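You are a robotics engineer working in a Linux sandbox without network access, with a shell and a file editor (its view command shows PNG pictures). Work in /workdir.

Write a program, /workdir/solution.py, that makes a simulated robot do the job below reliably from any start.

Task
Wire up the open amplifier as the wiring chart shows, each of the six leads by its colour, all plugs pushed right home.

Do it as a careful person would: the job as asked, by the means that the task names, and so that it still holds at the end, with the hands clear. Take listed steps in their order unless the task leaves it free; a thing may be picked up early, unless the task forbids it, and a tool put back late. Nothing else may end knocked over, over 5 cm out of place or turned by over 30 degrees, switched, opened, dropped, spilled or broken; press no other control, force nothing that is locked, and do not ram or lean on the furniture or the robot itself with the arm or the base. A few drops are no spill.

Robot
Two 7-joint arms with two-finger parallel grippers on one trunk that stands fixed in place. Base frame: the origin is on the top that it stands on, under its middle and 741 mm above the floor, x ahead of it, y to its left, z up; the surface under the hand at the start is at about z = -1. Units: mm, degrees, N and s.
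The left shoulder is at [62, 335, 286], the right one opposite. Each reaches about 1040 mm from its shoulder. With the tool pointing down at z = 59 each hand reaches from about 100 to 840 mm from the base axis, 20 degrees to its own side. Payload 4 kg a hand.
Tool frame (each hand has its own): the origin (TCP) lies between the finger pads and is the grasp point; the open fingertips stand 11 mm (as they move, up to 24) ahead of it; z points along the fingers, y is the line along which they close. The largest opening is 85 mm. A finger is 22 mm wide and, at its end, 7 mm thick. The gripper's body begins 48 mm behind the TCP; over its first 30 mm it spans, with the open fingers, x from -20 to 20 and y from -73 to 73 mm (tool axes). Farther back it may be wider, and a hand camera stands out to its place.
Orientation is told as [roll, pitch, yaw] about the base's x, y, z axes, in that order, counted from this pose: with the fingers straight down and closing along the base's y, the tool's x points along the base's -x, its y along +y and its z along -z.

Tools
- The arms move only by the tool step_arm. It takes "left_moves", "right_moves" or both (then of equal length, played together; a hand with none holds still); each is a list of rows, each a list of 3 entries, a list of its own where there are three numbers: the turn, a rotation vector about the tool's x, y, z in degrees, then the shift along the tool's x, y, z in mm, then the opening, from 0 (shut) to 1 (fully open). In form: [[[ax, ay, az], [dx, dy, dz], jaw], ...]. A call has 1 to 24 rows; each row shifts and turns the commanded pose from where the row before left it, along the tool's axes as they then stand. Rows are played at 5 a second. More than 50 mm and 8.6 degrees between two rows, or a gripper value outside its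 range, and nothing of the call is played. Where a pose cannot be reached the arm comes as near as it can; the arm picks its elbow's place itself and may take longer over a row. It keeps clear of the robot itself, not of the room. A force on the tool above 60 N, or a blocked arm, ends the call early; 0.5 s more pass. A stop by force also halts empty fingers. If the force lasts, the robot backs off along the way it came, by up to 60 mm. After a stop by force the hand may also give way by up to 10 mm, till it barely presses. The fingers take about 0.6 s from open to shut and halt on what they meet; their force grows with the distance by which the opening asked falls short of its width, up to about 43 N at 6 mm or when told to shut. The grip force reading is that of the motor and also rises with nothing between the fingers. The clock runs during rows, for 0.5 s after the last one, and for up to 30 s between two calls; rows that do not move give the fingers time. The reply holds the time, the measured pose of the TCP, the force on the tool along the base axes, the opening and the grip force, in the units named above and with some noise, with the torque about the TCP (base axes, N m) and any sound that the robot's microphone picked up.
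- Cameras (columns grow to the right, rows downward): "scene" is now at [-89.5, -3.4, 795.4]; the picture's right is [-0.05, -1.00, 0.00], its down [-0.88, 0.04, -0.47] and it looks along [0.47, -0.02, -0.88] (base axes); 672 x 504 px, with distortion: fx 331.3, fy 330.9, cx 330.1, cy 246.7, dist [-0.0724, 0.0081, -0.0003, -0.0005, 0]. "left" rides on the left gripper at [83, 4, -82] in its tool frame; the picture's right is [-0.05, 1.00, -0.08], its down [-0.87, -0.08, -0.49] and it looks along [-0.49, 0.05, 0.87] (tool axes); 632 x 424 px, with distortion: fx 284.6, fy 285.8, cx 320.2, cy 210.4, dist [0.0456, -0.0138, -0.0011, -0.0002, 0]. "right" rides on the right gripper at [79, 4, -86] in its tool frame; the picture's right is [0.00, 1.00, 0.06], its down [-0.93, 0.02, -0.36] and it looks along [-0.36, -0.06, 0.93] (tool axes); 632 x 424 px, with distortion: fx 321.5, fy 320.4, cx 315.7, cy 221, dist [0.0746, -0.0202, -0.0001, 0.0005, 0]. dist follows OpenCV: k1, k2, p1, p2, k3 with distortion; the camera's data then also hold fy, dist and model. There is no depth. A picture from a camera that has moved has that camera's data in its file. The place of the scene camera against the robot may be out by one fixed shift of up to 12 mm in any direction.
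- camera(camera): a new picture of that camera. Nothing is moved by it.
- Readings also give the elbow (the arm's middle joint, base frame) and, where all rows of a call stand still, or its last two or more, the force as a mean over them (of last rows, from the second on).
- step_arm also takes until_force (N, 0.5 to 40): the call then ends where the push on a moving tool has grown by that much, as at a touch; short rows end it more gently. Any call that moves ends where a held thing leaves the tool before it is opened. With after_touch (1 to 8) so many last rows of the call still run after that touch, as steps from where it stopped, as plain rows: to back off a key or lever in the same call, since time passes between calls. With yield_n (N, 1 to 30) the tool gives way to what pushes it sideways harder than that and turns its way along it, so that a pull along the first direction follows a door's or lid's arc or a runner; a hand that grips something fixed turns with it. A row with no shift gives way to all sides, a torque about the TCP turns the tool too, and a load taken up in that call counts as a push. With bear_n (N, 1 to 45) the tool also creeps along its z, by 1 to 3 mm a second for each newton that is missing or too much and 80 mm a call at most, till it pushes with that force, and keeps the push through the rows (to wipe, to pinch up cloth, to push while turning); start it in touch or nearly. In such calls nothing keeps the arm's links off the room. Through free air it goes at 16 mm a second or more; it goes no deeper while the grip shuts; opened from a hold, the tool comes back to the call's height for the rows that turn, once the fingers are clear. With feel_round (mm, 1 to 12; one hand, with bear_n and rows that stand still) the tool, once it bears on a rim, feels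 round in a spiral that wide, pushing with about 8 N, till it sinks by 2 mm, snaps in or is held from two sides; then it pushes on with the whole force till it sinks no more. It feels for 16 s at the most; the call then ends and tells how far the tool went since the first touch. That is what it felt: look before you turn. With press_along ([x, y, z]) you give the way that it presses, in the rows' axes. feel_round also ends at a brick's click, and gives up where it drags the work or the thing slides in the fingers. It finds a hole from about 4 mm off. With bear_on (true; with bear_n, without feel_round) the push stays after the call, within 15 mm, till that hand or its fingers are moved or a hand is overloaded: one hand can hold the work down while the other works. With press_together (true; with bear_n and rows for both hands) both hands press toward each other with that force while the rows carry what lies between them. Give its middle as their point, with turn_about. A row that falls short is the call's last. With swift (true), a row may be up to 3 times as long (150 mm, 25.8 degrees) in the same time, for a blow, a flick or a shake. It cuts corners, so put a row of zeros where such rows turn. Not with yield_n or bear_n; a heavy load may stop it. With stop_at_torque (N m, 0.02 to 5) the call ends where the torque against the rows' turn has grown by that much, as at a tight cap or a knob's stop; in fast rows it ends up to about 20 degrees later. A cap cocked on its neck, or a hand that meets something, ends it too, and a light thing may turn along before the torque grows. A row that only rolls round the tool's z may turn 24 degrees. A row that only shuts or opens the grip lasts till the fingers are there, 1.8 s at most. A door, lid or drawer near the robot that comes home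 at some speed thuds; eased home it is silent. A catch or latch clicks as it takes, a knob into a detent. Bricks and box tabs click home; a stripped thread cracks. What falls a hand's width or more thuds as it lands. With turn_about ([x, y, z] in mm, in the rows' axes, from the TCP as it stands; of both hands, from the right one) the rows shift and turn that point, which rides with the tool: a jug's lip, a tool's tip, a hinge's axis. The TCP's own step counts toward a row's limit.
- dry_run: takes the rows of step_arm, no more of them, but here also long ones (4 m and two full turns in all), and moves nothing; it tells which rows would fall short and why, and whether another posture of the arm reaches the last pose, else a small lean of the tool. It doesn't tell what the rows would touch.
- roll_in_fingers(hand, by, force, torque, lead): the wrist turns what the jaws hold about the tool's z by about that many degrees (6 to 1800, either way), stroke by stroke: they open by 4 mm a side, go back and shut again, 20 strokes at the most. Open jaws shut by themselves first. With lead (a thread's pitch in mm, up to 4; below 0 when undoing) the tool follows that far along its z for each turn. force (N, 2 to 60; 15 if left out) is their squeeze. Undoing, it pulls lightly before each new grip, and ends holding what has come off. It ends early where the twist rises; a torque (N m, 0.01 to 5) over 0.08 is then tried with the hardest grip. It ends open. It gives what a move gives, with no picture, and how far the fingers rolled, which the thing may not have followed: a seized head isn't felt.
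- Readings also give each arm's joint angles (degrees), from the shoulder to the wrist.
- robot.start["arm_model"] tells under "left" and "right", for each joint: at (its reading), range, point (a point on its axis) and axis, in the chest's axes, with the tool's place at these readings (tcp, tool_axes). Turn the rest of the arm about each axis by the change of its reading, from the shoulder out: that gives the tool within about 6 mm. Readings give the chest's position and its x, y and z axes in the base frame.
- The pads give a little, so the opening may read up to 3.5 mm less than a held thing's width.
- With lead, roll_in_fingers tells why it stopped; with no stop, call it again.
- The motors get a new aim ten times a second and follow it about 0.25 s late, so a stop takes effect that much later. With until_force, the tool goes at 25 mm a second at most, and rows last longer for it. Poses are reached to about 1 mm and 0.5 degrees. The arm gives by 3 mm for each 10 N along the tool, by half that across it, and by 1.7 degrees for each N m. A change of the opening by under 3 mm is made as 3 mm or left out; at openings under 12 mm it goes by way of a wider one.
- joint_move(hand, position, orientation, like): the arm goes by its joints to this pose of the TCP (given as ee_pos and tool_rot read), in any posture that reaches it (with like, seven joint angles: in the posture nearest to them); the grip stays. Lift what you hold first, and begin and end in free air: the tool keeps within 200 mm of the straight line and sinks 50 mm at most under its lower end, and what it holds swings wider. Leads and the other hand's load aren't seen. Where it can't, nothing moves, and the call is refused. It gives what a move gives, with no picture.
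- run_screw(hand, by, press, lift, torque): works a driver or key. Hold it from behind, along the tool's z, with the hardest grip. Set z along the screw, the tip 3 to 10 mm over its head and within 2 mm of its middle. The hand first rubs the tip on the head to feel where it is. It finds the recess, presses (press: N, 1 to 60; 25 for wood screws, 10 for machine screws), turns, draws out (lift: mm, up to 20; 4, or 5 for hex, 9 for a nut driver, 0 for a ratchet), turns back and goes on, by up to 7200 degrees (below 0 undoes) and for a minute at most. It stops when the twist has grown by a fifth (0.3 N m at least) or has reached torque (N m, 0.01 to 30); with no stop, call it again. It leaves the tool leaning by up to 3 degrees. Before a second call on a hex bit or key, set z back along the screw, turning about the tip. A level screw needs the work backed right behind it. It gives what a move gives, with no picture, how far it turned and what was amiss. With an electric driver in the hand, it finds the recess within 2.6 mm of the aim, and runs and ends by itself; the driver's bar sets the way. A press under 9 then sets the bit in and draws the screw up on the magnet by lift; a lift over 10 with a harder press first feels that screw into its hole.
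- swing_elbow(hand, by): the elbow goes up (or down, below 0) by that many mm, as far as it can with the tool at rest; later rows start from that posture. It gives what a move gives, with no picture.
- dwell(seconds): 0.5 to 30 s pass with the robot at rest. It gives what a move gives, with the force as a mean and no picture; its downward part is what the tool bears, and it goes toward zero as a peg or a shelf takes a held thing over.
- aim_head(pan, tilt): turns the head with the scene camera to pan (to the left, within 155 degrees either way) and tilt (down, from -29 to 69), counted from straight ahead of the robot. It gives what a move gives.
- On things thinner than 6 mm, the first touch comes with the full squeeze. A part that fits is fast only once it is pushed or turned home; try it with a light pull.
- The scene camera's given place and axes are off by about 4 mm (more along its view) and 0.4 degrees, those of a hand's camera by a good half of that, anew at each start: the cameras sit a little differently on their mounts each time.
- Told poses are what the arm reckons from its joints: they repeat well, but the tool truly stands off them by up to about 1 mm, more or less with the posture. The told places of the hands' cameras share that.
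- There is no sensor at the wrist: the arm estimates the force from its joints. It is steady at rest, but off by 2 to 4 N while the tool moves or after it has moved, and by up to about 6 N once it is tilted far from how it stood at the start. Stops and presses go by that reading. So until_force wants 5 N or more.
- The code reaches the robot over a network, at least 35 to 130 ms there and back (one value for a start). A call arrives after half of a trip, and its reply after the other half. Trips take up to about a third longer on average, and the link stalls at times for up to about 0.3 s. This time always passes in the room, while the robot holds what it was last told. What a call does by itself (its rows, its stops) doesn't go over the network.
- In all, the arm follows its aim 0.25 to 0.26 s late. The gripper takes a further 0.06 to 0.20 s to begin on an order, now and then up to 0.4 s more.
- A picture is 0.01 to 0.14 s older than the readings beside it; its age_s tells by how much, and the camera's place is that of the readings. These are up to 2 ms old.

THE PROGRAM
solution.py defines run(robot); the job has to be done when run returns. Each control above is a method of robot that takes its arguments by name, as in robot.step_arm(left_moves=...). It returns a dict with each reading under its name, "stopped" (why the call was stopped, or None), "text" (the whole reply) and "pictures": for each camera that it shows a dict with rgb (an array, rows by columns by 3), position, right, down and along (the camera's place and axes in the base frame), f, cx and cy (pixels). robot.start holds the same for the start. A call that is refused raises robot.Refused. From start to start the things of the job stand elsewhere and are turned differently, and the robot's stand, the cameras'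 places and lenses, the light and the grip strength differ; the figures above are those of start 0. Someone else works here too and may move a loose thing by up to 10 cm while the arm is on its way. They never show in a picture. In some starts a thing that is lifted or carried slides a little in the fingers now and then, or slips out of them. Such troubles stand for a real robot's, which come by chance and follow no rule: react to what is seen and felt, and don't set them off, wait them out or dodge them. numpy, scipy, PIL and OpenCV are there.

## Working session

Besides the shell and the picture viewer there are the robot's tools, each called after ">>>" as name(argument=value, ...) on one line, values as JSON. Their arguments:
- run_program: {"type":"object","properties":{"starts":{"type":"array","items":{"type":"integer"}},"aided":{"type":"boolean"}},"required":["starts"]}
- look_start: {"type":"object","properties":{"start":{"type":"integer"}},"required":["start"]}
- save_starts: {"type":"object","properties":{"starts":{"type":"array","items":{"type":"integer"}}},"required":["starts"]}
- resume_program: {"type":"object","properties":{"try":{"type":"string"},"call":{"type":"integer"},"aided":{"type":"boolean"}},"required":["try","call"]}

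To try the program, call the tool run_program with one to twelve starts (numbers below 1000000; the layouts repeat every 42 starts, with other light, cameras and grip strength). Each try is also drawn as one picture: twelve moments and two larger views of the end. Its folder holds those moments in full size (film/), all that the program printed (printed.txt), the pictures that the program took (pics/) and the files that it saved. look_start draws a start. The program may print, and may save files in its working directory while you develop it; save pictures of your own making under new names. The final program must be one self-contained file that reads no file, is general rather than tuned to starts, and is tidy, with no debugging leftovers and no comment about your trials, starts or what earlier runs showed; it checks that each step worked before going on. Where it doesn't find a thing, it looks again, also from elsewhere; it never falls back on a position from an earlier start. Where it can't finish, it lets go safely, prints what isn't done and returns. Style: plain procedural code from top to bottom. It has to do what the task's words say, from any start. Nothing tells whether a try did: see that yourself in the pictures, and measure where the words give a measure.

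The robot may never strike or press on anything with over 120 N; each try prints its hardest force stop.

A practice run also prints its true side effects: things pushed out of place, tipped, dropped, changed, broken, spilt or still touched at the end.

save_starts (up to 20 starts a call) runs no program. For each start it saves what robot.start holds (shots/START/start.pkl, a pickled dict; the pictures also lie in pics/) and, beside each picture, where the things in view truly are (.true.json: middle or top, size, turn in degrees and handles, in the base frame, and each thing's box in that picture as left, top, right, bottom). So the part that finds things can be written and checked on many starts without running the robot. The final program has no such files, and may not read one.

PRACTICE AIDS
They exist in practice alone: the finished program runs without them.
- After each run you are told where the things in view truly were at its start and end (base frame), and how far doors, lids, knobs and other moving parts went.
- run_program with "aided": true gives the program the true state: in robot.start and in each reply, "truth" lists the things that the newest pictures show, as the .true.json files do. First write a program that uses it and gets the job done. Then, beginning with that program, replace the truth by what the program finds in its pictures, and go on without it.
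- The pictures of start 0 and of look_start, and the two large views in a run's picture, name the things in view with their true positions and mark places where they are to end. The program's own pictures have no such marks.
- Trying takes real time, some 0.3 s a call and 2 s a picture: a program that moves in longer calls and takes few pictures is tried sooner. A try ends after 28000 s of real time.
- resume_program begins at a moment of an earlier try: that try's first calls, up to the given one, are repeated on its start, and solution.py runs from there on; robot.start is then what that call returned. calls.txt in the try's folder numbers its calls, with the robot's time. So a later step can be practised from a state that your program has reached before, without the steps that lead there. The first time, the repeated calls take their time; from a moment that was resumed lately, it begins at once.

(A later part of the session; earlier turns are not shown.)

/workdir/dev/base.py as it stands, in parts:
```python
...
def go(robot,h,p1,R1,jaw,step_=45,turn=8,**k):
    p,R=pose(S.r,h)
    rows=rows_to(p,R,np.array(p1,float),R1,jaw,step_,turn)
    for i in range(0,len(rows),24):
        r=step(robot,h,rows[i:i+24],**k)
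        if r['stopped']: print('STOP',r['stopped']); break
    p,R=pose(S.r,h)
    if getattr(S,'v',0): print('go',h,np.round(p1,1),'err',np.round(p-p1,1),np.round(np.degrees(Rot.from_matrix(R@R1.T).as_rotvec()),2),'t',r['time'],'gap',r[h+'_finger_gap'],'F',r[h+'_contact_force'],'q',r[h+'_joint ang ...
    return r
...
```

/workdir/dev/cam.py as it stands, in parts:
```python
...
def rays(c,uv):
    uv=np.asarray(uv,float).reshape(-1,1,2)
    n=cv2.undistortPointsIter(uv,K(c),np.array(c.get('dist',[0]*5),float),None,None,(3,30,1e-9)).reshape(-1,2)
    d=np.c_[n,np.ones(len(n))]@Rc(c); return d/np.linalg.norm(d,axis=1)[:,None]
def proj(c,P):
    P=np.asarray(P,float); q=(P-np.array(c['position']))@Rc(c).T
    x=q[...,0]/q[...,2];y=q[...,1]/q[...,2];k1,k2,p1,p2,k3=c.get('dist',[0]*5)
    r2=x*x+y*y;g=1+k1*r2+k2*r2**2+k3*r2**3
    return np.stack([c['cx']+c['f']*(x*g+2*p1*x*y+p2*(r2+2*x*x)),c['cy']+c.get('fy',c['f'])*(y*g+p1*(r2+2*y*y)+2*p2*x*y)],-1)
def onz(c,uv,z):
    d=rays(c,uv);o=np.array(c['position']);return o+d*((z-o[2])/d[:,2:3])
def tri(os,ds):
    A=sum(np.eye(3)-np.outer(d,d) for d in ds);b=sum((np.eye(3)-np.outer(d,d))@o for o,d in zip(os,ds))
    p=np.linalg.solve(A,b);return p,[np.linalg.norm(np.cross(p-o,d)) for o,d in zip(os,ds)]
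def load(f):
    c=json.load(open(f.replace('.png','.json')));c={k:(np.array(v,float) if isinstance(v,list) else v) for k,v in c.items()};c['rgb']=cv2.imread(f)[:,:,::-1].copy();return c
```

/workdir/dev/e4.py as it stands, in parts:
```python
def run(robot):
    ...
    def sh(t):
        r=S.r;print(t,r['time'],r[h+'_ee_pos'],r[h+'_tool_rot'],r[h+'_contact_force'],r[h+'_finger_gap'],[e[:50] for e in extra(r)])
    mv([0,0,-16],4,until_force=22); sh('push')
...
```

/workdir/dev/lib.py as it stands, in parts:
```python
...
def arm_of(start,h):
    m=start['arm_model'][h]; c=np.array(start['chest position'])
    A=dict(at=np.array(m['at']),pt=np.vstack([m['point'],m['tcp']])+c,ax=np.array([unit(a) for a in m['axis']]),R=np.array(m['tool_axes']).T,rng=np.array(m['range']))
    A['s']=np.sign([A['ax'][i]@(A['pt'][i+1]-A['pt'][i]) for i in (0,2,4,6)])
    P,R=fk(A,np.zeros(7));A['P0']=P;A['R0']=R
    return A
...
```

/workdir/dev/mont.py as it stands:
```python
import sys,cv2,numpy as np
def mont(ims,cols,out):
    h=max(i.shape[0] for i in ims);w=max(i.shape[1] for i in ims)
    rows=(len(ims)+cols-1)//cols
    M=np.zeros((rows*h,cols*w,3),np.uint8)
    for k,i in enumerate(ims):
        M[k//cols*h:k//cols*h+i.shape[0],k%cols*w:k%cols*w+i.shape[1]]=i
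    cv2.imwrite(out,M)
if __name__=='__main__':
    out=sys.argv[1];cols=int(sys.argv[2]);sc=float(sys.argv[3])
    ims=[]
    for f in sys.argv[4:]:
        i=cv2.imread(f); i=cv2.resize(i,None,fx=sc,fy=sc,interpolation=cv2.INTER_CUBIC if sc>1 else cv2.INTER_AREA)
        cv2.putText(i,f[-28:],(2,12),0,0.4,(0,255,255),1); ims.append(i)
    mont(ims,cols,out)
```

View /workdir/dev/m.png

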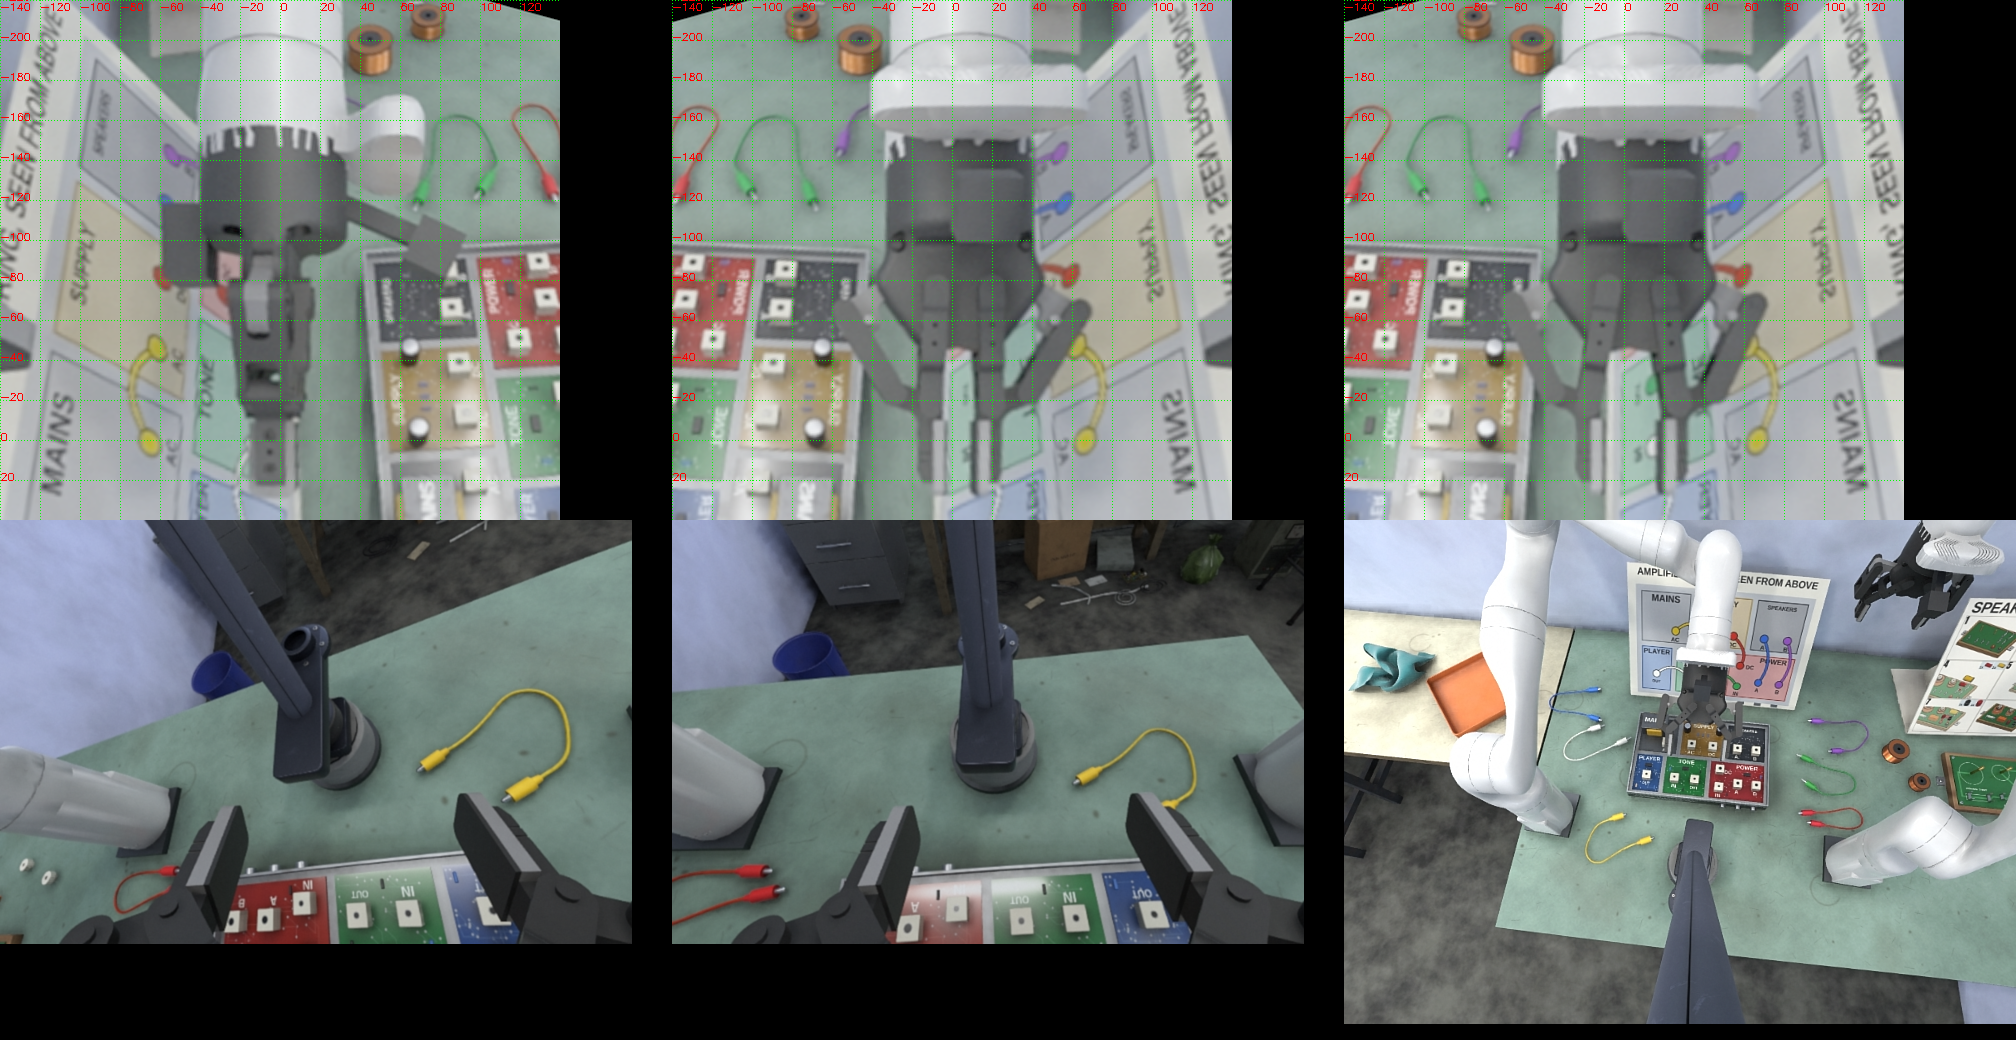

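```bash
cd /workdir; python3 - <<'E'
import sys,glob;sys.path.insert(0,'dev')
from cam import *
np.set_printoptions(precision=1,suppress=True)
C=[load(f) for f in sorted(glob.glob('runs/009_start7/pics/*.png'))[6:]]
def T(name,*pts):
    os=[];ds=[]
    for x,y in pts:
        c=C[x//672];os.append(c['position']);ds.append(rays(c,[x%672,y-520])[0])
    p,e=tri(os,ds);print(name,p,np.array(e))
T('plate L',(325,773),(1014,767),(1687,821))
T('plate R',(275,778),(957,769),(1713,823))
T('post foot',(297,714),(987,706),(1697,852))
T('plate back',(312,627),(988,624))
T('rbase',(167,849),(777,843),(1824,836))
print(onz(C[1],[(995-672,793-520),(1035-672,755-520),(952-672,755-520)],-8))
print(onz(C[2],[(1632-1344,695-520),(1796-1344,710-520),(1575-1344,629-520),(1895-1344,665-520),(1908-1344,735-520),(1891-1344,670-520),(1496-1344,926-520)],-8))
c=C[0]
for uv in [(146,520),(200,520),(230,630),(268,630)]:
    d=rays(c,[uv[0],uv[1]-520])[0];print(c['position']-d*c['position'][1]/d[1])
E
mkdir -p src; cat > src/00_head.py <<'E'
"""Wire up the open amplifier as its wiring chart shows.

The hand cameras survey the amplifier, read the chart and find the leads.  A plug that lies on the bench is taken with
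the hand leaning toward its cord, so that a quarter turn stands it upright over its socket; where that grip is out of
reach, the plug is first laid down in a better place.  A plug counts as home once its snap is heard and it bears firmly.
Lengths are in mm, joint angles and leans in degrees, other angles in radians.
"""
from types import SimpleNamespace

import cv2
import numpy as np
from scipy import ndimage
from scipy.optimize import least_squares, linear_sum_assignment
from scipy.spatial.transform import Rotation

HANDS = ("right", "left")
UP = np.array([0.0, 0.0, 1.0])
TOOL_DOWN = np.diag([-1.0, 1.0, -1.0])
FULL_GAP = 85.0
FINGERTIP = 23.5
PAD_HALF_WIDTH = 11.0

# The amplifier at its nominal size, from its middle: (toward its back, toward its left); heights are above the bench.
SOCKET_NAMES = ("PLAYER OUT", "TONE IN", "TONE OUT", "POWER IN", "POWER DC", "POWER A", "POWER B",
                "MAINS AC", "SUPPLY AC", "SUPPLY DC", "SPEAKERS A", "SPEAKERS B")
SOCKETS = np.array([(-60, 120), (-60, 56), (-60, 10), (-72, -46), (-28, -46), (-60, -88), (-60, -130),
                    (28, 85), (28, 25), (28, -25), (28, -83), (28, -127)], float)
JACK_SOCKETS = (0, 1, 2, 3)
SOCKET_HEIGHT = 44.0
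CASE_HALF = np.array([105.0, 160.0])
BOARDS = (((-95, -5, 90, 150), (50, 70, 135)), ((-95, -5, -15, 80), (35, 110, 60)),
          ((-95, -5, -150, -25), (140, 35, 35)), ((5, 95, 60, 150), (80, 80, 85)),
          ((5, 95, -50, 50), (130, 95, 35)), ((5, 95, -150, -60), (40, 42, 50)))
CASE_PARTS = (((-105, 105, -160, 160), 36), ((-117, -105, -140, -50), 27), ((37, 93, 84, 142), 65),
              ((63, 79, 31, 47), 51), ((63, 79, -47, -31), 51))

# A plug at its nominal size.  Its place is the middle of the face that the pin stands on, its axis points along the pin.
PLUG_RADIUS = 6.4
PLUG_BODY = 25.0
PLUG_SLEEVE = 7.5
CORD_LENGTH = 212.0

# All that the program knows of the robot and the bench.
W = SimpleNamespace()


# ---------------------------------------------------------------- geometry

def unit(v):
    v = np.asarray(v, float)
    return v / np.maximum(np.linalg.norm(v, axis=-1, keepdims=True), 1e-9)


def norm(v):
    return np.linalg.norm(v, axis=-1)


def turn(axis, angle):
    """Rotation matrices about one axis by an array of angles."""
    k = np.cross(np.eye(3), axis)
    angle = np.asarray(angle, float)[..., None, None]
    return np.eye(3) + np.sin(angle) * k + (1 - np.cos(angle)) * (k @ k)


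def rotvec(R):
    return Rotation.from_matrix(R).as_rotvec()


def heading(angle):
    return np.stack([np.cos(angle), np.sin(angle), np.zeros(np.shape(angle))], -1)


def at_height(xy, z):
    xy = np.asarray(xy, float)[..., :2]
    return np.concatenate([xy, np.broadcast_to(z, xy.shape[:-1])[..., None]], -1)


def grid(*axes):
    return np.stack(np.meshgrid(*axes, indexing="ij"), -1).astype(float)


def in_box(xy, box, margin=0.0):
    return ((xy[..., 0] > box[0] - margin) & (xy[..., 0] < box[1] + margin)
            & (xy[..., 1] > box[2] - margin) & (xy[..., 1] < box[3] + margin))


def segment_distance(points, a, b):
    a, b = np.asarray(a, float), np.asarray(b, float)
    t = np.clip((points - a) @ (b - a) / max((b - a) @ (b - a), 1e-9), 0, 1)
    return norm(points - a - t[..., None] * (b - a))


def disc(radius):
    size = 2 * int(round(radius)) + 1
    return cv2.getStructuringElement(cv2.MORPH_ELLIPSE, (size, size))


def from_amp(xy, height):
    """Base-frame points of nominal places on the amplifier."""
    return W.scale * at_height(xy, height) @ turn(UP, W.amp_yaw).T + at_height(W.amp_middle, W.bench)


def to_amp(points):
    return (np.asarray(points)[..., :2] - W.amp_middle) @ turn(UP, W.amp_yaw)[:2, :2] / W.scale


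def socket_top(socket):
    return from_amp(SOCKETS[socket], SOCKET_HEIGHT)


def off_case(points):
    """How far points lie outside the amplifier's outline."""
    return W.scale * norm(np.maximum(np.abs(to_amp(points)) - CASE_HALF, 0))
E
cat > src/10_arm.py <<'E'


# ---------------------------------------------------------------- the arms' kinematics

def arm_model(start, hand):
    told = start["arm_model"][hand]
    arm = SimpleNamespace(at=np.array(told["at"]), axes=unit(told["axis"]), tool=np.array(told["tool_axes"]).T,
                          points=np.vstack([told["point"], told["tcp"]]) + start["chest position"])
    arm.low, arm.high = np.array(told["range"]).T + [[7, 7, 7, 16, 7, 6, 7], [-7, -7, -7, -4, -7, -6, -7]]
    arm.signs = np.array([np.sign(arm.axes[i] @ (arm.points[i + 1] - arm.points[i])) for i in (0, 2, 4, 6)])
    upright, _, arm.upright_tool = forward(arm, np.zeros(7))
    arm.shoulder = np.array([upright[0, 0], upright[0, 1], upright[1, 2]])
    arm.lengths = np.diff(upright[1::2, 2])
    return arm


def forward(arm, q):
    """Points on the seven joints and the TCP, the joints' axes and the tool's axes, for an array of postures."""
    q = np.asarray(q, float)
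    R = np.broadcast_to(np.eye(3), q.shape[:-1] + (3, 3))
    points, axes = [np.broadcast_to(arm.points[0], q.shape[:-1] + (3,))], []
    for i in range(7):
        axes.append(R @ arm.axes[i])
        R = R @ turn(arm.axes[i], np.radians(q[..., i] - arm.at[i]))
        points.append(points[-1] + R @ (arm.points[i + 1] - arm.points[i]))
    return np.stack(points, -2), np.stack(axes, -2), R @ arm.tool


def inverse(arm, p, R, swing):
    """Postures for an array of poses, with the elbow swung by that angle from its highest place."""
    upper, fore, hand = arm.lengths
    wrist = p - hand * R[..., 2] - arm.shoulder
    reach = np.clip(norm(wrist), 120, upper + fore - 0.1)[..., None]
    out = unit(wrist)
    high = unit(UP - out * out[..., 2:])
    side = high * np.cos(swing) + np.cross(out, high) * np.sin(swing)
    along = (upper ** 2 + reach ** 2 - fore ** 2) / (2 * reach)
    elbow = along * out + np.sqrt(upper ** 2 - along ** 2) * side
    frame, q = np.eye(3), []
    for link in (elbow / upper, (reach * out - elbow) / fore, R[..., 2]):
        local = np.einsum("...ji,...j->...i", frame, link)
        q += [np.arctan2(local[..., 1], local[..., 0]), np.arccos(np.clip(local[..., 2], -1, 1))]
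        frame = frame @ turn(UP, q[-2]) @ turn([0.0, 1.0, 0.0], q[-1])
    rest = np.swapaxes(frame, -1, -2) @ R @ arm.upright_tool.T
    q = np.degrees(np.stack(q + [np.arctan2(rest[..., 1, 0], rest[..., 0, 0])], -1))
    q[..., ::2] *= arm.signs
    return q


def other(hand):
    return HANDS[1 - HANDS.index(hand)]


def joints(hand):
    return np.array(W.reading[hand + "_joint angles"])


def measured_pose(hand):
    R = Rotation.from_euler("xyz", W.reading[hand + "_tool_rot"], degrees=True).as_matrix() @ TOOL_DOWN
    return np.array(W.reading[hand + "_ee_pos"]), R


def rest_posture(hand):
    """Folded up beside the work."""
    return np.array([-12, -8, 0, 76, 0, 106, 120] if hand == "right" else [-35, -8, 0, 76, 0, 106, -120], float)


# ---------------------------------------------------------------- clearances

CELL = 2.0
MAP_CORNER = np.array([-300.0, -800.0])
MAP_XY = grid(np.arange(560), np.arange(950)) * CELL + MAP_CORNER
MAST = (((0, 0, 0), (0, 0, 50), 50), ((-80, 0, 100), (45, 0, 100), 36), ((0, 0, 100), (-140, 0, 800), 30),
        ((-130, 0, 800), (-110, 0, 820), 80))


def cells(points):
    index = np.rint((np.asarray(points)[..., :2] - MAP_CORNER) / CELL).astype(int)
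    return np.clip(index[..., 0], 0, MAP_XY.shape[0] - 1), np.clip(index[..., 1], 0, MAP_XY.shape[1] - 1)


def update_heights():
    """Maps of how high things stand above the bench, widened for the fingers, for the hand and for the arm."""
    local = to_amp(MAP_XY)
    height = np.where(W.clutter, 40, 0).astype(np.float32)
    for box, top in CASE_PARTS:
        height[in_box(local, box)] = top * W.scale
    near = in_box(local, CASE_PARTS[0][0])
    tops = height[near]
    for socket, place in enumerate(SOCKETS):
        tops[np.abs(local[near] - place).max(-1) < 9.5] = SOCKET_HEIGHT * W.scale
        if socket in W.seated:
            tops[norm(local[near] - place) < 7] = (SOCKET_HEIGHT + PLUG_BODY) * W.scale
            tops[norm(local[near] - place) < 4] = (SOCKET_HEIGHT + PLUG_BODY + PLUG_SLEEVE + 2) * W.scale
    behind, beside = np.moveaxis((MAP_XY - W.chart.foot) @ turn(UP, W.chart.yaw)[:2, :2], -1, 0)
    stands = (behind > -4) & ((np.abs(beside) < W.chart.half_width) | (beside < -W.chart.half_width - 200))
    height[stands] = np.minimum(15 + W.chart.slope * (behind[stands] + 4), 265)
    height[behind > 190] = 2000
    W.heights = [cv2.dilate(height, disc(reach / CELL)) for reach in (2, 8, 46)]


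def box_points(x, y, z, spacing):
    """Points on the faces of a box that is given by its three ranges."""
    axes = [np.linspace(a, b, max(2, int(np.ceil(abs(b - a) / spacing)) + 1)) for a, b in (x, y, z)]
    inner = np.zeros([len(a) for a in axes], bool)
    inner[1:-1, 1:-1, 1:-1] = True
    return grid(*axes)[~inner]


def hand_points(hand, gap):
    """Points on the two fingertips and on the rest of the hand, in the tool's frame."""
    half = gap / 2
    tip = np.vstack([box_points((-11, 11), (half, half + 7), (18, FINGERTIP), 6),
                     box_points((-11, 11), (half, half + 12), (-11, 14), 8)])
    links = np.vstack([box_points((-16, 16), (half + 3, half + 24), (-34, -16), 16),
                       box_points((-19, 19), (7, 54 + half / 2), (-78, -50), 16)])
    x, y, z = W.camera_mount[hand][0]
    ring = grid(np.radians(np.arange(0, 360, 24)), (-98, -116, -134, -152, -175, -200)).reshape(-1, 2)
    body = [links, links * [1, -1, 1], 39 * heading(ring[:, 0]) + ring[:, 1:] * UP,
            box_points((-56, -40), (-16, 16), (-120, -77), 16), box_points((56, 72), (-46, 46), (-165, -128), 16),
            box_points((x - 10, x + 14), (y - 20, y + 20), (z - 22, z + 5), 14)]
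    return np.vstack([tip, tip * [1, -1, 1]]), np.vstack(body)


def hand_clearance(hand, p, R, gap):
    """Free height under the fingertips (the bare bench aside) and under the rest of the hand, for an array of poses."""
    free = []
    for points, heights, bare in zip(hand_points(hand, gap), W.heights, (-100, 0)):
        world = p[:, None] + points @ np.swapaxes(R, 1, 2)
        under = heights[cells(world)]
        free.append((world[..., 2] - W.bench - np.where(under > 0, under, bare)).min(1))
    return free


def arm_balls(points):
    """Middles and radii of balls along the arm, from the upper arm to the fingers."""
    links = ((1, 3, 0.5, 50), (1, 3, 0.75, 50), (1, 3, 1.0, 55), (3, 5, 0.25, 48), (3, 5, 0.5, 45), (3, 5, 0.75, 45),
             (5, 7, 0.0, 52), (5, 7, 0.2, 44), (5, 7, 0.38, 42), (5, 7, 0.55, 58), (5, 7, 0.78, 56), (5, 7, 1.0, 24))
    balls = np.stack([points[..., a, :] * (1 - t) + points[..., b, :] * t for a, b, t, _ in links], -2)
    return balls, np.array([link[3] for link in links])


def robot_gaps(hand, points, other_posture):
    """How far each ball of the arm is from the mast, from the other arm and from the arm's own base."""
    balls, radii = arm_balls(points)
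    far = forward(W.arm[other(hand)], other_posture)[0]
    rods = MAST + ((far[0] * [1, 1, 0], far[1], 55), (far[1], far[3], 55), (far[3], far[5], 50), (far[5], far[7], 75))
    gaps = np.min([segment_distance(balls, a, b) - radius for a, b, radius in rods], 0)
    shoulder = W.arm[hand].shoulder
    gaps[..., 5:] = np.minimum(gaps[..., 5:], segment_distance(balls[..., 5:, :], shoulder * [1, 1, 0], shoulder) - 55)
    return gaps - radii


def arm_clearance(hand, q, other_posture):
    """The least distance of the arm from the robot and from the room, for an array of postures."""
    points = forward(W.arm[hand], q)[0]
    balls, radii = arm_balls(points)
    above = (balls[..., 2] - W.bench - W.heights[2][cells(balls)] - 0.6 * radii)[..., :9]
    beside = balls[..., 1] - min(W.arm["right"].shoulder[1] - 110, W.amp_middle[1] - 650)
    return np.min([gaps.min(-1) for gaps in (robot_gaps(hand, points, other_posture), above, beside)], 0)


def postures(hand, p, R):
    """The best posture for each pose and its cost, which is infinite where there is no clear one."""
    arm = W.arm[hand]
    best, least = np.zeros((len(p), 7)), np.full(len(p), np.inf)
    for swing in (0.0, 0.35, -0.35, 0.7, -0.7):
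        todo = np.flatnonzero(least > 2 * abs(swing) + 0.3)
        q = inverse(arm, p[todo], R[todo], swing)
        room = np.minimum(q - arm.low, arm.high - q).min(-1)
        todo, q, room = todo[room > 0], q[room > 0], room[room > 0]
        clear = arm_clearance(hand, q, rest_posture(other(hand)))
        cost = (2 * abs(swing) + 2 * np.maximum(1 - room / 12, 0) + 2 * np.maximum(1 - clear / 40, 0)
                + 2 * np.maximum(1 - q[:, 5] / 20, 0) + np.where(clear > 8, 0, np.inf))
        better = cost < least[todo]
        best[todo[better]], least[todo[better]] = q[better], cost[better]
    return best, least


def rate_poses(hand, p, R, gap):
    """Postures and costs of poses near the work: the arm reaches them, also from above, and the hand is clear."""
    q, cost = postures(hand, p, R)
    ok = np.flatnonzero(np.isfinite(cost))
    tips, body = hand_clearance(hand, p[ok], R[ok], gap)
    cost[ok] += np.where((tips > 0) & (body > 3), 2 * np.maximum(1 - body / 18, 0), np.inf)
    ok = np.flatnonzero(np.isfinite(cost))
    above, above_cost = postures(hand, p[ok] + 50 * UP, R[ok])
    cost[ok] += np.where(np.abs(above - q[ok]).max(-1) < 100, 0.3 * above_cost, np.inf)
    return q, cost


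def grip_pose(point, axis, side, lean, flip=1.0, depth=5.6):
    """Tool poses that pinch a rod at a point with the corners of the pads.

    The hand stands on the given side of the rod and leans back from square by the given angle, away from where the
    axis points.  With flip = 1 its camera is on the side that the axis points to.
    """
    lean = np.radians(np.asarray(lean, float))[..., None]
    z = np.sin(lean) * axis - np.cos(lean) * side
    across = np.cos(lean) * axis + np.sin(lean) * side
    x = np.asarray(flip)[..., None] * across
    slant = np.maximum(np.abs(lean), 1e-3)
    chord_middle = (np.minimum(depth / np.tan(slant), 2 * PAD_HALF_WIDTH) - depth * np.tan(slant)) / 2
    way = np.where(lean < 0, -1, 1)
    corner = point - way * chord_middle * axis - depth * side
    return corner + way * PAD_HALF_WIDTH * across - FINGERTIP * z, np.stack([x, np.cross(z, x), z], -1)
E
cat > dev/feas.py <<'E'
import pickle,time,sys
exec(open('src/00_head.py').read()+open('src/10_arm.py').read())
np.set_printoptions(precision=1,suppress=True,linewidth=200)
A=[(356,39,-4),(375,-17,2),(321,-23,2),(309,19,-7),(342,13,-1),(378,25,-4),(330,40,8),(246,22,5),(312,442,2),(318,28,11),(336,244,2),(366,76,-7),(333,253,8),(333,-32,-1),(330,-26,-1),(258,28,5),(345,-2,2),(339,-56,-4),(357,43,-16),(330,46,5)]
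wir=dict(green=(2,3),red=(4,9),blue=(5,10),yellow=(7,8),white=(0,1),purple=(6,11))
LEANS=np.array([35,40,45,50,55,60.])
for s in map(int,sys.argv[1:]):
    st=pickle.load(open(f'shots/{s}/start.pkl','rb'))
    W.reading=st;W.arm={h:arm_model(st,h) for h in HANDS};W.scale=1.02;W.bench=0;W.amp_middle=np.array(A[s][:2],float);W.amp_yaw=np.radians(A[s][2])
    W.camera_mount={h:((st['pictures'][h]['position']-measured_pose(h)[0])@measured_pose(h)[1],) for h in HANDS}
    W.clutter=np.zeros(MAP_XY.shape[:2],bool);W.seated={};W.chart=SimpleNamespace(foot=W.amp_middle+[135,0],yaw=0,half_width=200,slope=2.5)
    print('start',s,A[s]);t=time.time()
    def ins(sock):
        g=grid(LEANS,np.radians(np.arange(0,360,10))).reshape(-1,2)
        p,R=grip_pose(socket_top(sock)+19.5*UP,-UP,heading(g[:,1]),g[:,0])
        return {h:rate_poses(h,p,R,22)[1].reshape(6,-1).min(1) for h in HANDS}
    for col,pair in wir.items():
        out=''
        for a,b in (pair,pair[::-1]):
            update_heights();i1=ins(a);W.seated[a]=col;update_heights();i2=ins(b)
            g=grid(np.arange(-200,201,20),np.arange(-200,201,20),np.radians(np.arange(0,360,20)),range(6)).reshape(-1,4)
            pt=at_height(g[:,:2]+socket_top(a)[:2],6.5);ax=heading(g[:,2]);d=(pt-14*ax-socket_top(a))*[1,1,0]
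            ok=(10+np.hypot(norm(d),80)+25*(1-(unit(d)*ax).sum(1))<195)&(off_case(pt)>25)&(off_case(pt+35*ax)>10)
            g,pt,ax=g[ok],pt[ok],ax[ok];k=g[:,3].astype(int)
            p,R=grip_pose(pt,ax,UP,LEANS[k])
            out+=f' | {a}: ins1 {i1["right"].min():.1f} {i1["left"].min():.1f} 2nd'
            for h in HANDS:
                c=rate_poses(h,p,R,24)[1]+i2[h][k] if len(p) else np.array([np.inf]);out+=f' {h[0]} {c.min():.1f} n={np.isfinite(c).sum()}/{(c<4).sum()}'
            del W.seated[a]
        print(f'  {col:7}',out)
        for a in pair: W.seated[a]=col
    print(time.time()-t)
E
python3 dev/feas.py 0 7 8 10 15 17
```

```text
plate L [76.1 26.  96.6] [0.3 0.4 0.6]
plate R [ 77.9 -22.9 102.8] [2.2 1.4 1.2]
post foot [ 16.7   0.8 107.9] [1.6 1.8 2.7]
plate back [-135.4   -0.3   76.2] [2.3 2.3]
rbase [ 112.8 -267.    -9.3] [ 6.3 18.1 12.8]
[[ 58.1   2.7  -8. ]
 [  8.6  53.2  -8. ]
 [  5.  -52.9  -8. ]]
[[ 408.8  223.4   -8. ]
 [ 436.1 -199.    -8. ]
 [ 598.4  430.9   -8. ]
 [ 627.6 -461.8   -8. ]
 [ 412.8 -483.3   -8. ]
 [ 608.5 -449.9   -8. ]
 [-183.3  379.4   -8. ]]
[-15.8   0.  280. ]
[-65.5   0.  251. ]
[ -2.   0. 208.]
[-44.2   0.  163.7]
start 0 (356, 39, -4)
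  green    | 2: ins1 0.0 0.0 2nd r 0.0 n=915/891 l 0.0 n=796/777 | 3: ins1 0.0 0.0 2nd r 0.0 n=1106/1066 l 0.0 n=1100/1061
  red      | 4: ins1 0.0 0.0 2nd r 1.0 n=233/227 l 1.5 n=160/156 | 9: ins1 0.0 0.0 2nd r inf n=0/0 l inf n=0/0
  blue     | 5: ins1 0.0 0.0 2nd r 0.0 n=1165/1143 l 0.0 n=1344/1315 | 10: ins1 0.0 0.0 2nd r 0.0 n=259/249 l 0.0 n=299/299
  yellow   | 7: ins1 0.0 0.0 2nd r 0.6 n=147/147 l 0.9 n=69/63 | 8: ins1 0.0 0.0 2nd r inf n=0/0 l inf n=0/0
  white    | 0: ins1 0.0 0.0 2nd r 0.0 n=1831/1814 l 0.7 n=1539/1526 | 1: ins1 0.0 0.0 2nd r 0.0 n=989/969 l 0.3 n=831/820
  purple   | 6: ins1 0.0 0.0 2nd r 0.0 n=2019/1985 l 0.0 n=2500/2458 | 11: ins1 0.0 0.0 2nd r 0.0 n=1032/1014 l 0.0 n=1185/1183
5.665734767913818
start 7 (246, 22, 5)
  green    | 2: ins1 0.0 0.0 2nd r 1.2 n=130/68 l 1.3 n=82/43 | 3: ins1 0.0 0.0 2nd r 1.7 n=181/118 l 0.0 n=269/206
  red      | 4: ins1 0.0 0.0 2nd r 2.1 n=37/26 l 1.3 n=47/34 | 9: ins1 0.0 0.0 2nd r inf n=0/0 l inf n=0/0
  blue     | 5: ins1 0.0 0.0 2nd r 0.9 n=512/473 l 0.0 n=801/727 | 10: ins1 0.0 0.0 2nd r 0.9 n=176/172 l 0.8 n=210/209
  yellow   | 7: ins1 0.0 0.0 2nd r 0.8 n=86/86 l 1.2 n=72/69 | 8: ins1 0.0 0.0 2nd r inf n=0/0 l inf n=0/0
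  white    | 0: ins1 0.0 0.0 2nd r 0.0 n=1201/1104 l 0.9 n=520/375 | 1: ins1 0.0 0.0 2nd r 0.5 n=302/274 l 1.3 n=150/114
  purple   | 6: ins1 0.0 0.0 2nd r 0.9 n=1164/1099 l 0.0 n=1403/1354 | 11: ins1 0.0 0.0 2nd r 0.8 n=631/628 l 0.0 n=850/844
5.475791692733765
start 8 (312, 442, 2)
  green    | 2: ins1 0.0 0.0 2nd r 0.0 n=111/101 l 0.9 n=490/396 | 3: ins1 0.0 0.0 2nd r 0.5 n=92/76 l 0.9 n=384/254
  red      | 4: ins1 0.0 0.0 2nd r 1.5 n=34/26 l 1.7 n=133/55 | 9: ins1 0.0 0.0 2nd r inf n=0/0 l inf n=0/0
  blue     | 5: ins1 0.0 0.0 2nd r 0.0 n=325/309 l 0.9 n=400/279 | 10: ins1 0.0 0.0 2nd r 0.0 n=101/100 l 0.7 n=118/110
  yellow   | 7: ins1 0.1 inf 2nd r inf n=0/0 l 0.4 n=136/121 | 8: ins1 0.0 0.0 2nd r inf n=0/0 l inf n=0/0
  white    | 0: ins1 0.0 0.0 2nd r 0.0 n=55/48 l 0.0 n=1916/1876 | 1: ins1 0.0 0.0 2nd r 0.0 n=96/78 l 0.7 n=686/627
  purple   | 6: ins1 0.0 0.0 2nd r 0.0 n=1505/1477 l 0.7 n=1168/1043 | 11: ins1 0.0 0.0 2nd r 0.0 n=909/901 l 0.0 n=659/638
4.738743782043457
start 10 (336, 244, 2)
  green    | 2: ins1 0.0 0.0 2nd r 0.0 n=596/570 l 0.9 n=449/340 | 3: ins1 0.0 0.0 2nd r 0.0 n=1161/1133 l 0.9 n=728/597
  red      | 4: ins1 0.0 0.0 2nd r 0.9 n=152/151 l 1.7 n=116/108 | 9: ins1 0.0 0.0 2nd r inf n=0/0 l inf n=0/0
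  blue     | 5: ins1 0.0 0.0 2nd r 0.0 n=1342/1310 l 0.0 n=863/835 | 10: ins1 0.0 0.0 2nd r 0.0 n=263/256 l 0.0 n=188/174
  yellow   | 7: ins1 0.0 inf 2nd r 0.9 n=52/52 l 1.7 n=40/36 | 8: ins1 0.0 0.0 2nd r inf n=0/0 l inf n=0/0
  white    | 0: ins1 0.0 0.0 2nd r 0.0 n=609/597 l 0.7 n=1067/930 | 1: ins1 0.0 0.0 2nd r 0.0 n=455/431 l 1.0 n=397/263
  purple   | 6: ins1 0.0 0.0 2nd r 0.0 n=2541/2484 l 0.0 n=2063/2018 | 11: ins1 0.0 0.0 2nd r 0.0 n=1242/1223 l 0.0 n=1100/1064
5.384101867675781
start 15 (258, 28, 5)
  green    | 2: ins1 0.0 0.0 2nd r 1.2 n=178/144 l 0.9 n=122/89 | 3: ins1 0.0 0.0 2nd r 1.2 n=209/169 l 0.2 n=292/256
  red      | 4: ins1 0.0 0.0 2nd r 2.1 n=52/36 l 0.9 n=86/66 | 9: ins1 0.0 0.0 2nd r inf n=0/0 l inf n=0/0
  blue     | 5: ins1 0.0 0.0 2nd r 0.8 n=543/513 l 0.0 n=819/784 | 10: ins1 0.0 0.0 2nd r 0.7 n=182/179 l 0.5 n=211/210
  yellow   | 7: ins1 0.0 0.0 2nd r 0.8 n=85/85 l 1.1 n=116/106 | 8: ins1 0.0 0.0 2nd r inf n=0/0 l inf n=0/0
  white    | 0: ins1 0.0 0.0 2nd r 0.0 n=1294/1208 l 0.9 n=731/539 | 1: ins1 0.0 0.0 2nd r 0.1 n=371/335 l 1.0 n=194/167
  purple   | 6: ins1 0.0 0.0 2nd r 0.7 n=1279/1235 l 0.0 n=2017/1957 | 11: ins1 0.0 0.0 2nd r 0.7 n=667/661 l 0.0 n=878/875
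5.438285827636719
start 17 (339, -56, -4)
  green    | 2: ins1 0.0 0.0 2nd r 0.0 n=758/727 l 0.0 n=857/818 | 3: ins1 0.0 0.0 2nd r 0.0 n=880/858 l 0.0 n=1200/1147
  red      | 4: ins1 0.0 0.0 2nd r 1.3 n=215/208 l 1.0 n=161/155 | 9: ins1 0.0 0.0 2nd r inf n=0/0 l inf n=0/0
  blue     | 5: ins1 0.0 0.0 2nd r 0.5 n=929/917 l 0.0 n=1275/1210 | 10: ins1 0.0 0.0 2nd r 0.2 n=214/210 l 0.4 n=271/270
  yellow   | 7: ins1 0.0 0.0 2nd r 0.4 n=157/157 l 0.9 n=83/79 | 8: ins1 0.0 0.0 2nd r inf n=0/0 l inf n=0/0
  white    | 0: ins1 0.0 0.0 2nd r 0.0 n=2139/2103 l 0.0 n=1737/1705 | 1: ins1 0.0 0.0 2nd r 0.0 n=896/860 l 0.0 n=869/837
  purple   | 6: ins1 0.0 0.0 2nd r 0.6 n=1598/1556 l 0.0 n=1391/1371 | 11: ins1 0.0 0.0 2nd r 0.0 n=862/844 l 0.0 n=943/938
5.642467260360718
```

```bash
cd /workdir; python3 - <<'E'
import sys,glob;sys.path.insert(0,'dev')
from cam import *
from mont import mont
np.set_printoptions(precision=2,suppress=True)
a=load('runs/006_start0/pics/055_right.png');b=load('runs/005_start0/pics/024_right.png');c0=pickle.load(open('shots/0/start.pkl','rb'))['pictures']['right']
k=2016/1568
B=lambda x,y:(x*k-1344,y*k-1008)
P=[]
for n,ua,ub,uc in [('PB',(909-672,269),B(1256,937),(244,325)),('PA',(945-672,270),B(1281,937),(289,328)),('PIN',(984-672,261),B(1307,930),(334,319)),('PDC',(982-672,301),B(1306,957),(333,369)),('TOUT',(1034-672,274),B(1339,937),(395,337)),('PL',(1137-672,279),B(1405,939),(523,349)),('SDC',(999-672,352),B(1317,991),None),('SAC',(1100-672,358),None,None)]:
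    L=[(c,u) for c,u in ((a,ua),(b,ub),(c0,uc)) if u]
    if len(L)<2: continue
    p,e=tri([c['position'] for c,u in L],[rays(c,u)[0] for c,u in L]);print(n,p,np.array(e));P.append(p)
P=np.array(P);S=np.array([(-60,-130),(-60,-88),(-72,-46),(-28,-46),(-60,10),(-60,120),(28,-25)])
M=np.linalg.lstsq(np.c_[S,np.ones(7)],P,rcond=None)[0];print(M,np.linalg.norm(M,axis=1),np.c_[S,np.ones(7)]@M-P)
ims=[]
for c in (b,load('runs/005_start0/pics/006_scene.png')):
    v,u=np.meshgrid(np.arange(170,-130,-.5),np.arange(200,-200,-.5),indexing='ij')
    uv=proj(c,np.dstack([v,u,u*0+1])@M).astype(np.float32);im=cv2.remap(c['rgb'][:,:,::-1],uv[...,0],uv[...,1],cv2.INTER_CUBIC)
    for g in range(-180,200,20): x=int((200-g)/.5);im[::4,x]=(0,0,255);cv2.putText(im,str(g),(x,10),0,.35,(0,255,255))
    for g in range(-120,170,20): x=int((170-g)/.5);im[x,::4]=(0,0,255);cv2.putText(im,str(g),(0,x),0,.35,(0,255,255))
    ims.append(im)
mont(ims,2,'dev/m.png')
E
```

```text
PB [ 542.23 -131.1    60.51] [1.55 1.51 0.51]
PA [543.93 -79.56  59.68] [0.44 0.56 0.64]
PIN [538.87 -26.35  46.15] [1.07 2.06 1.27]
PDC [564.38 -27.35  95.61] [0.63 1.01 0.43]
TOUT [549.3   42.14  58.04] [2.12 3.61 1.67]
PL [554.6  178.27  58.21] [2.71 4.51 2.11]
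SDC [604.2   -2.79 154.76] [0.75 0.75]
[[  0.64  -0.02   1.09]
 [  0.05   1.24  -0.01]
 [586.76  28.73 124.45]] [  1.26   1.24 600.5 ] [[-0.46  0.06 -0.19]
 [-0.01  0.5   0.22]
 [-0.46 -0.5   0.24]
 [ 2.13 -0.33 -1.23]
 [-0.35  0.1   0.88]
 [-0.01  0.12 -0.4 ]
 [-0.84  0.05  0.48]]
```

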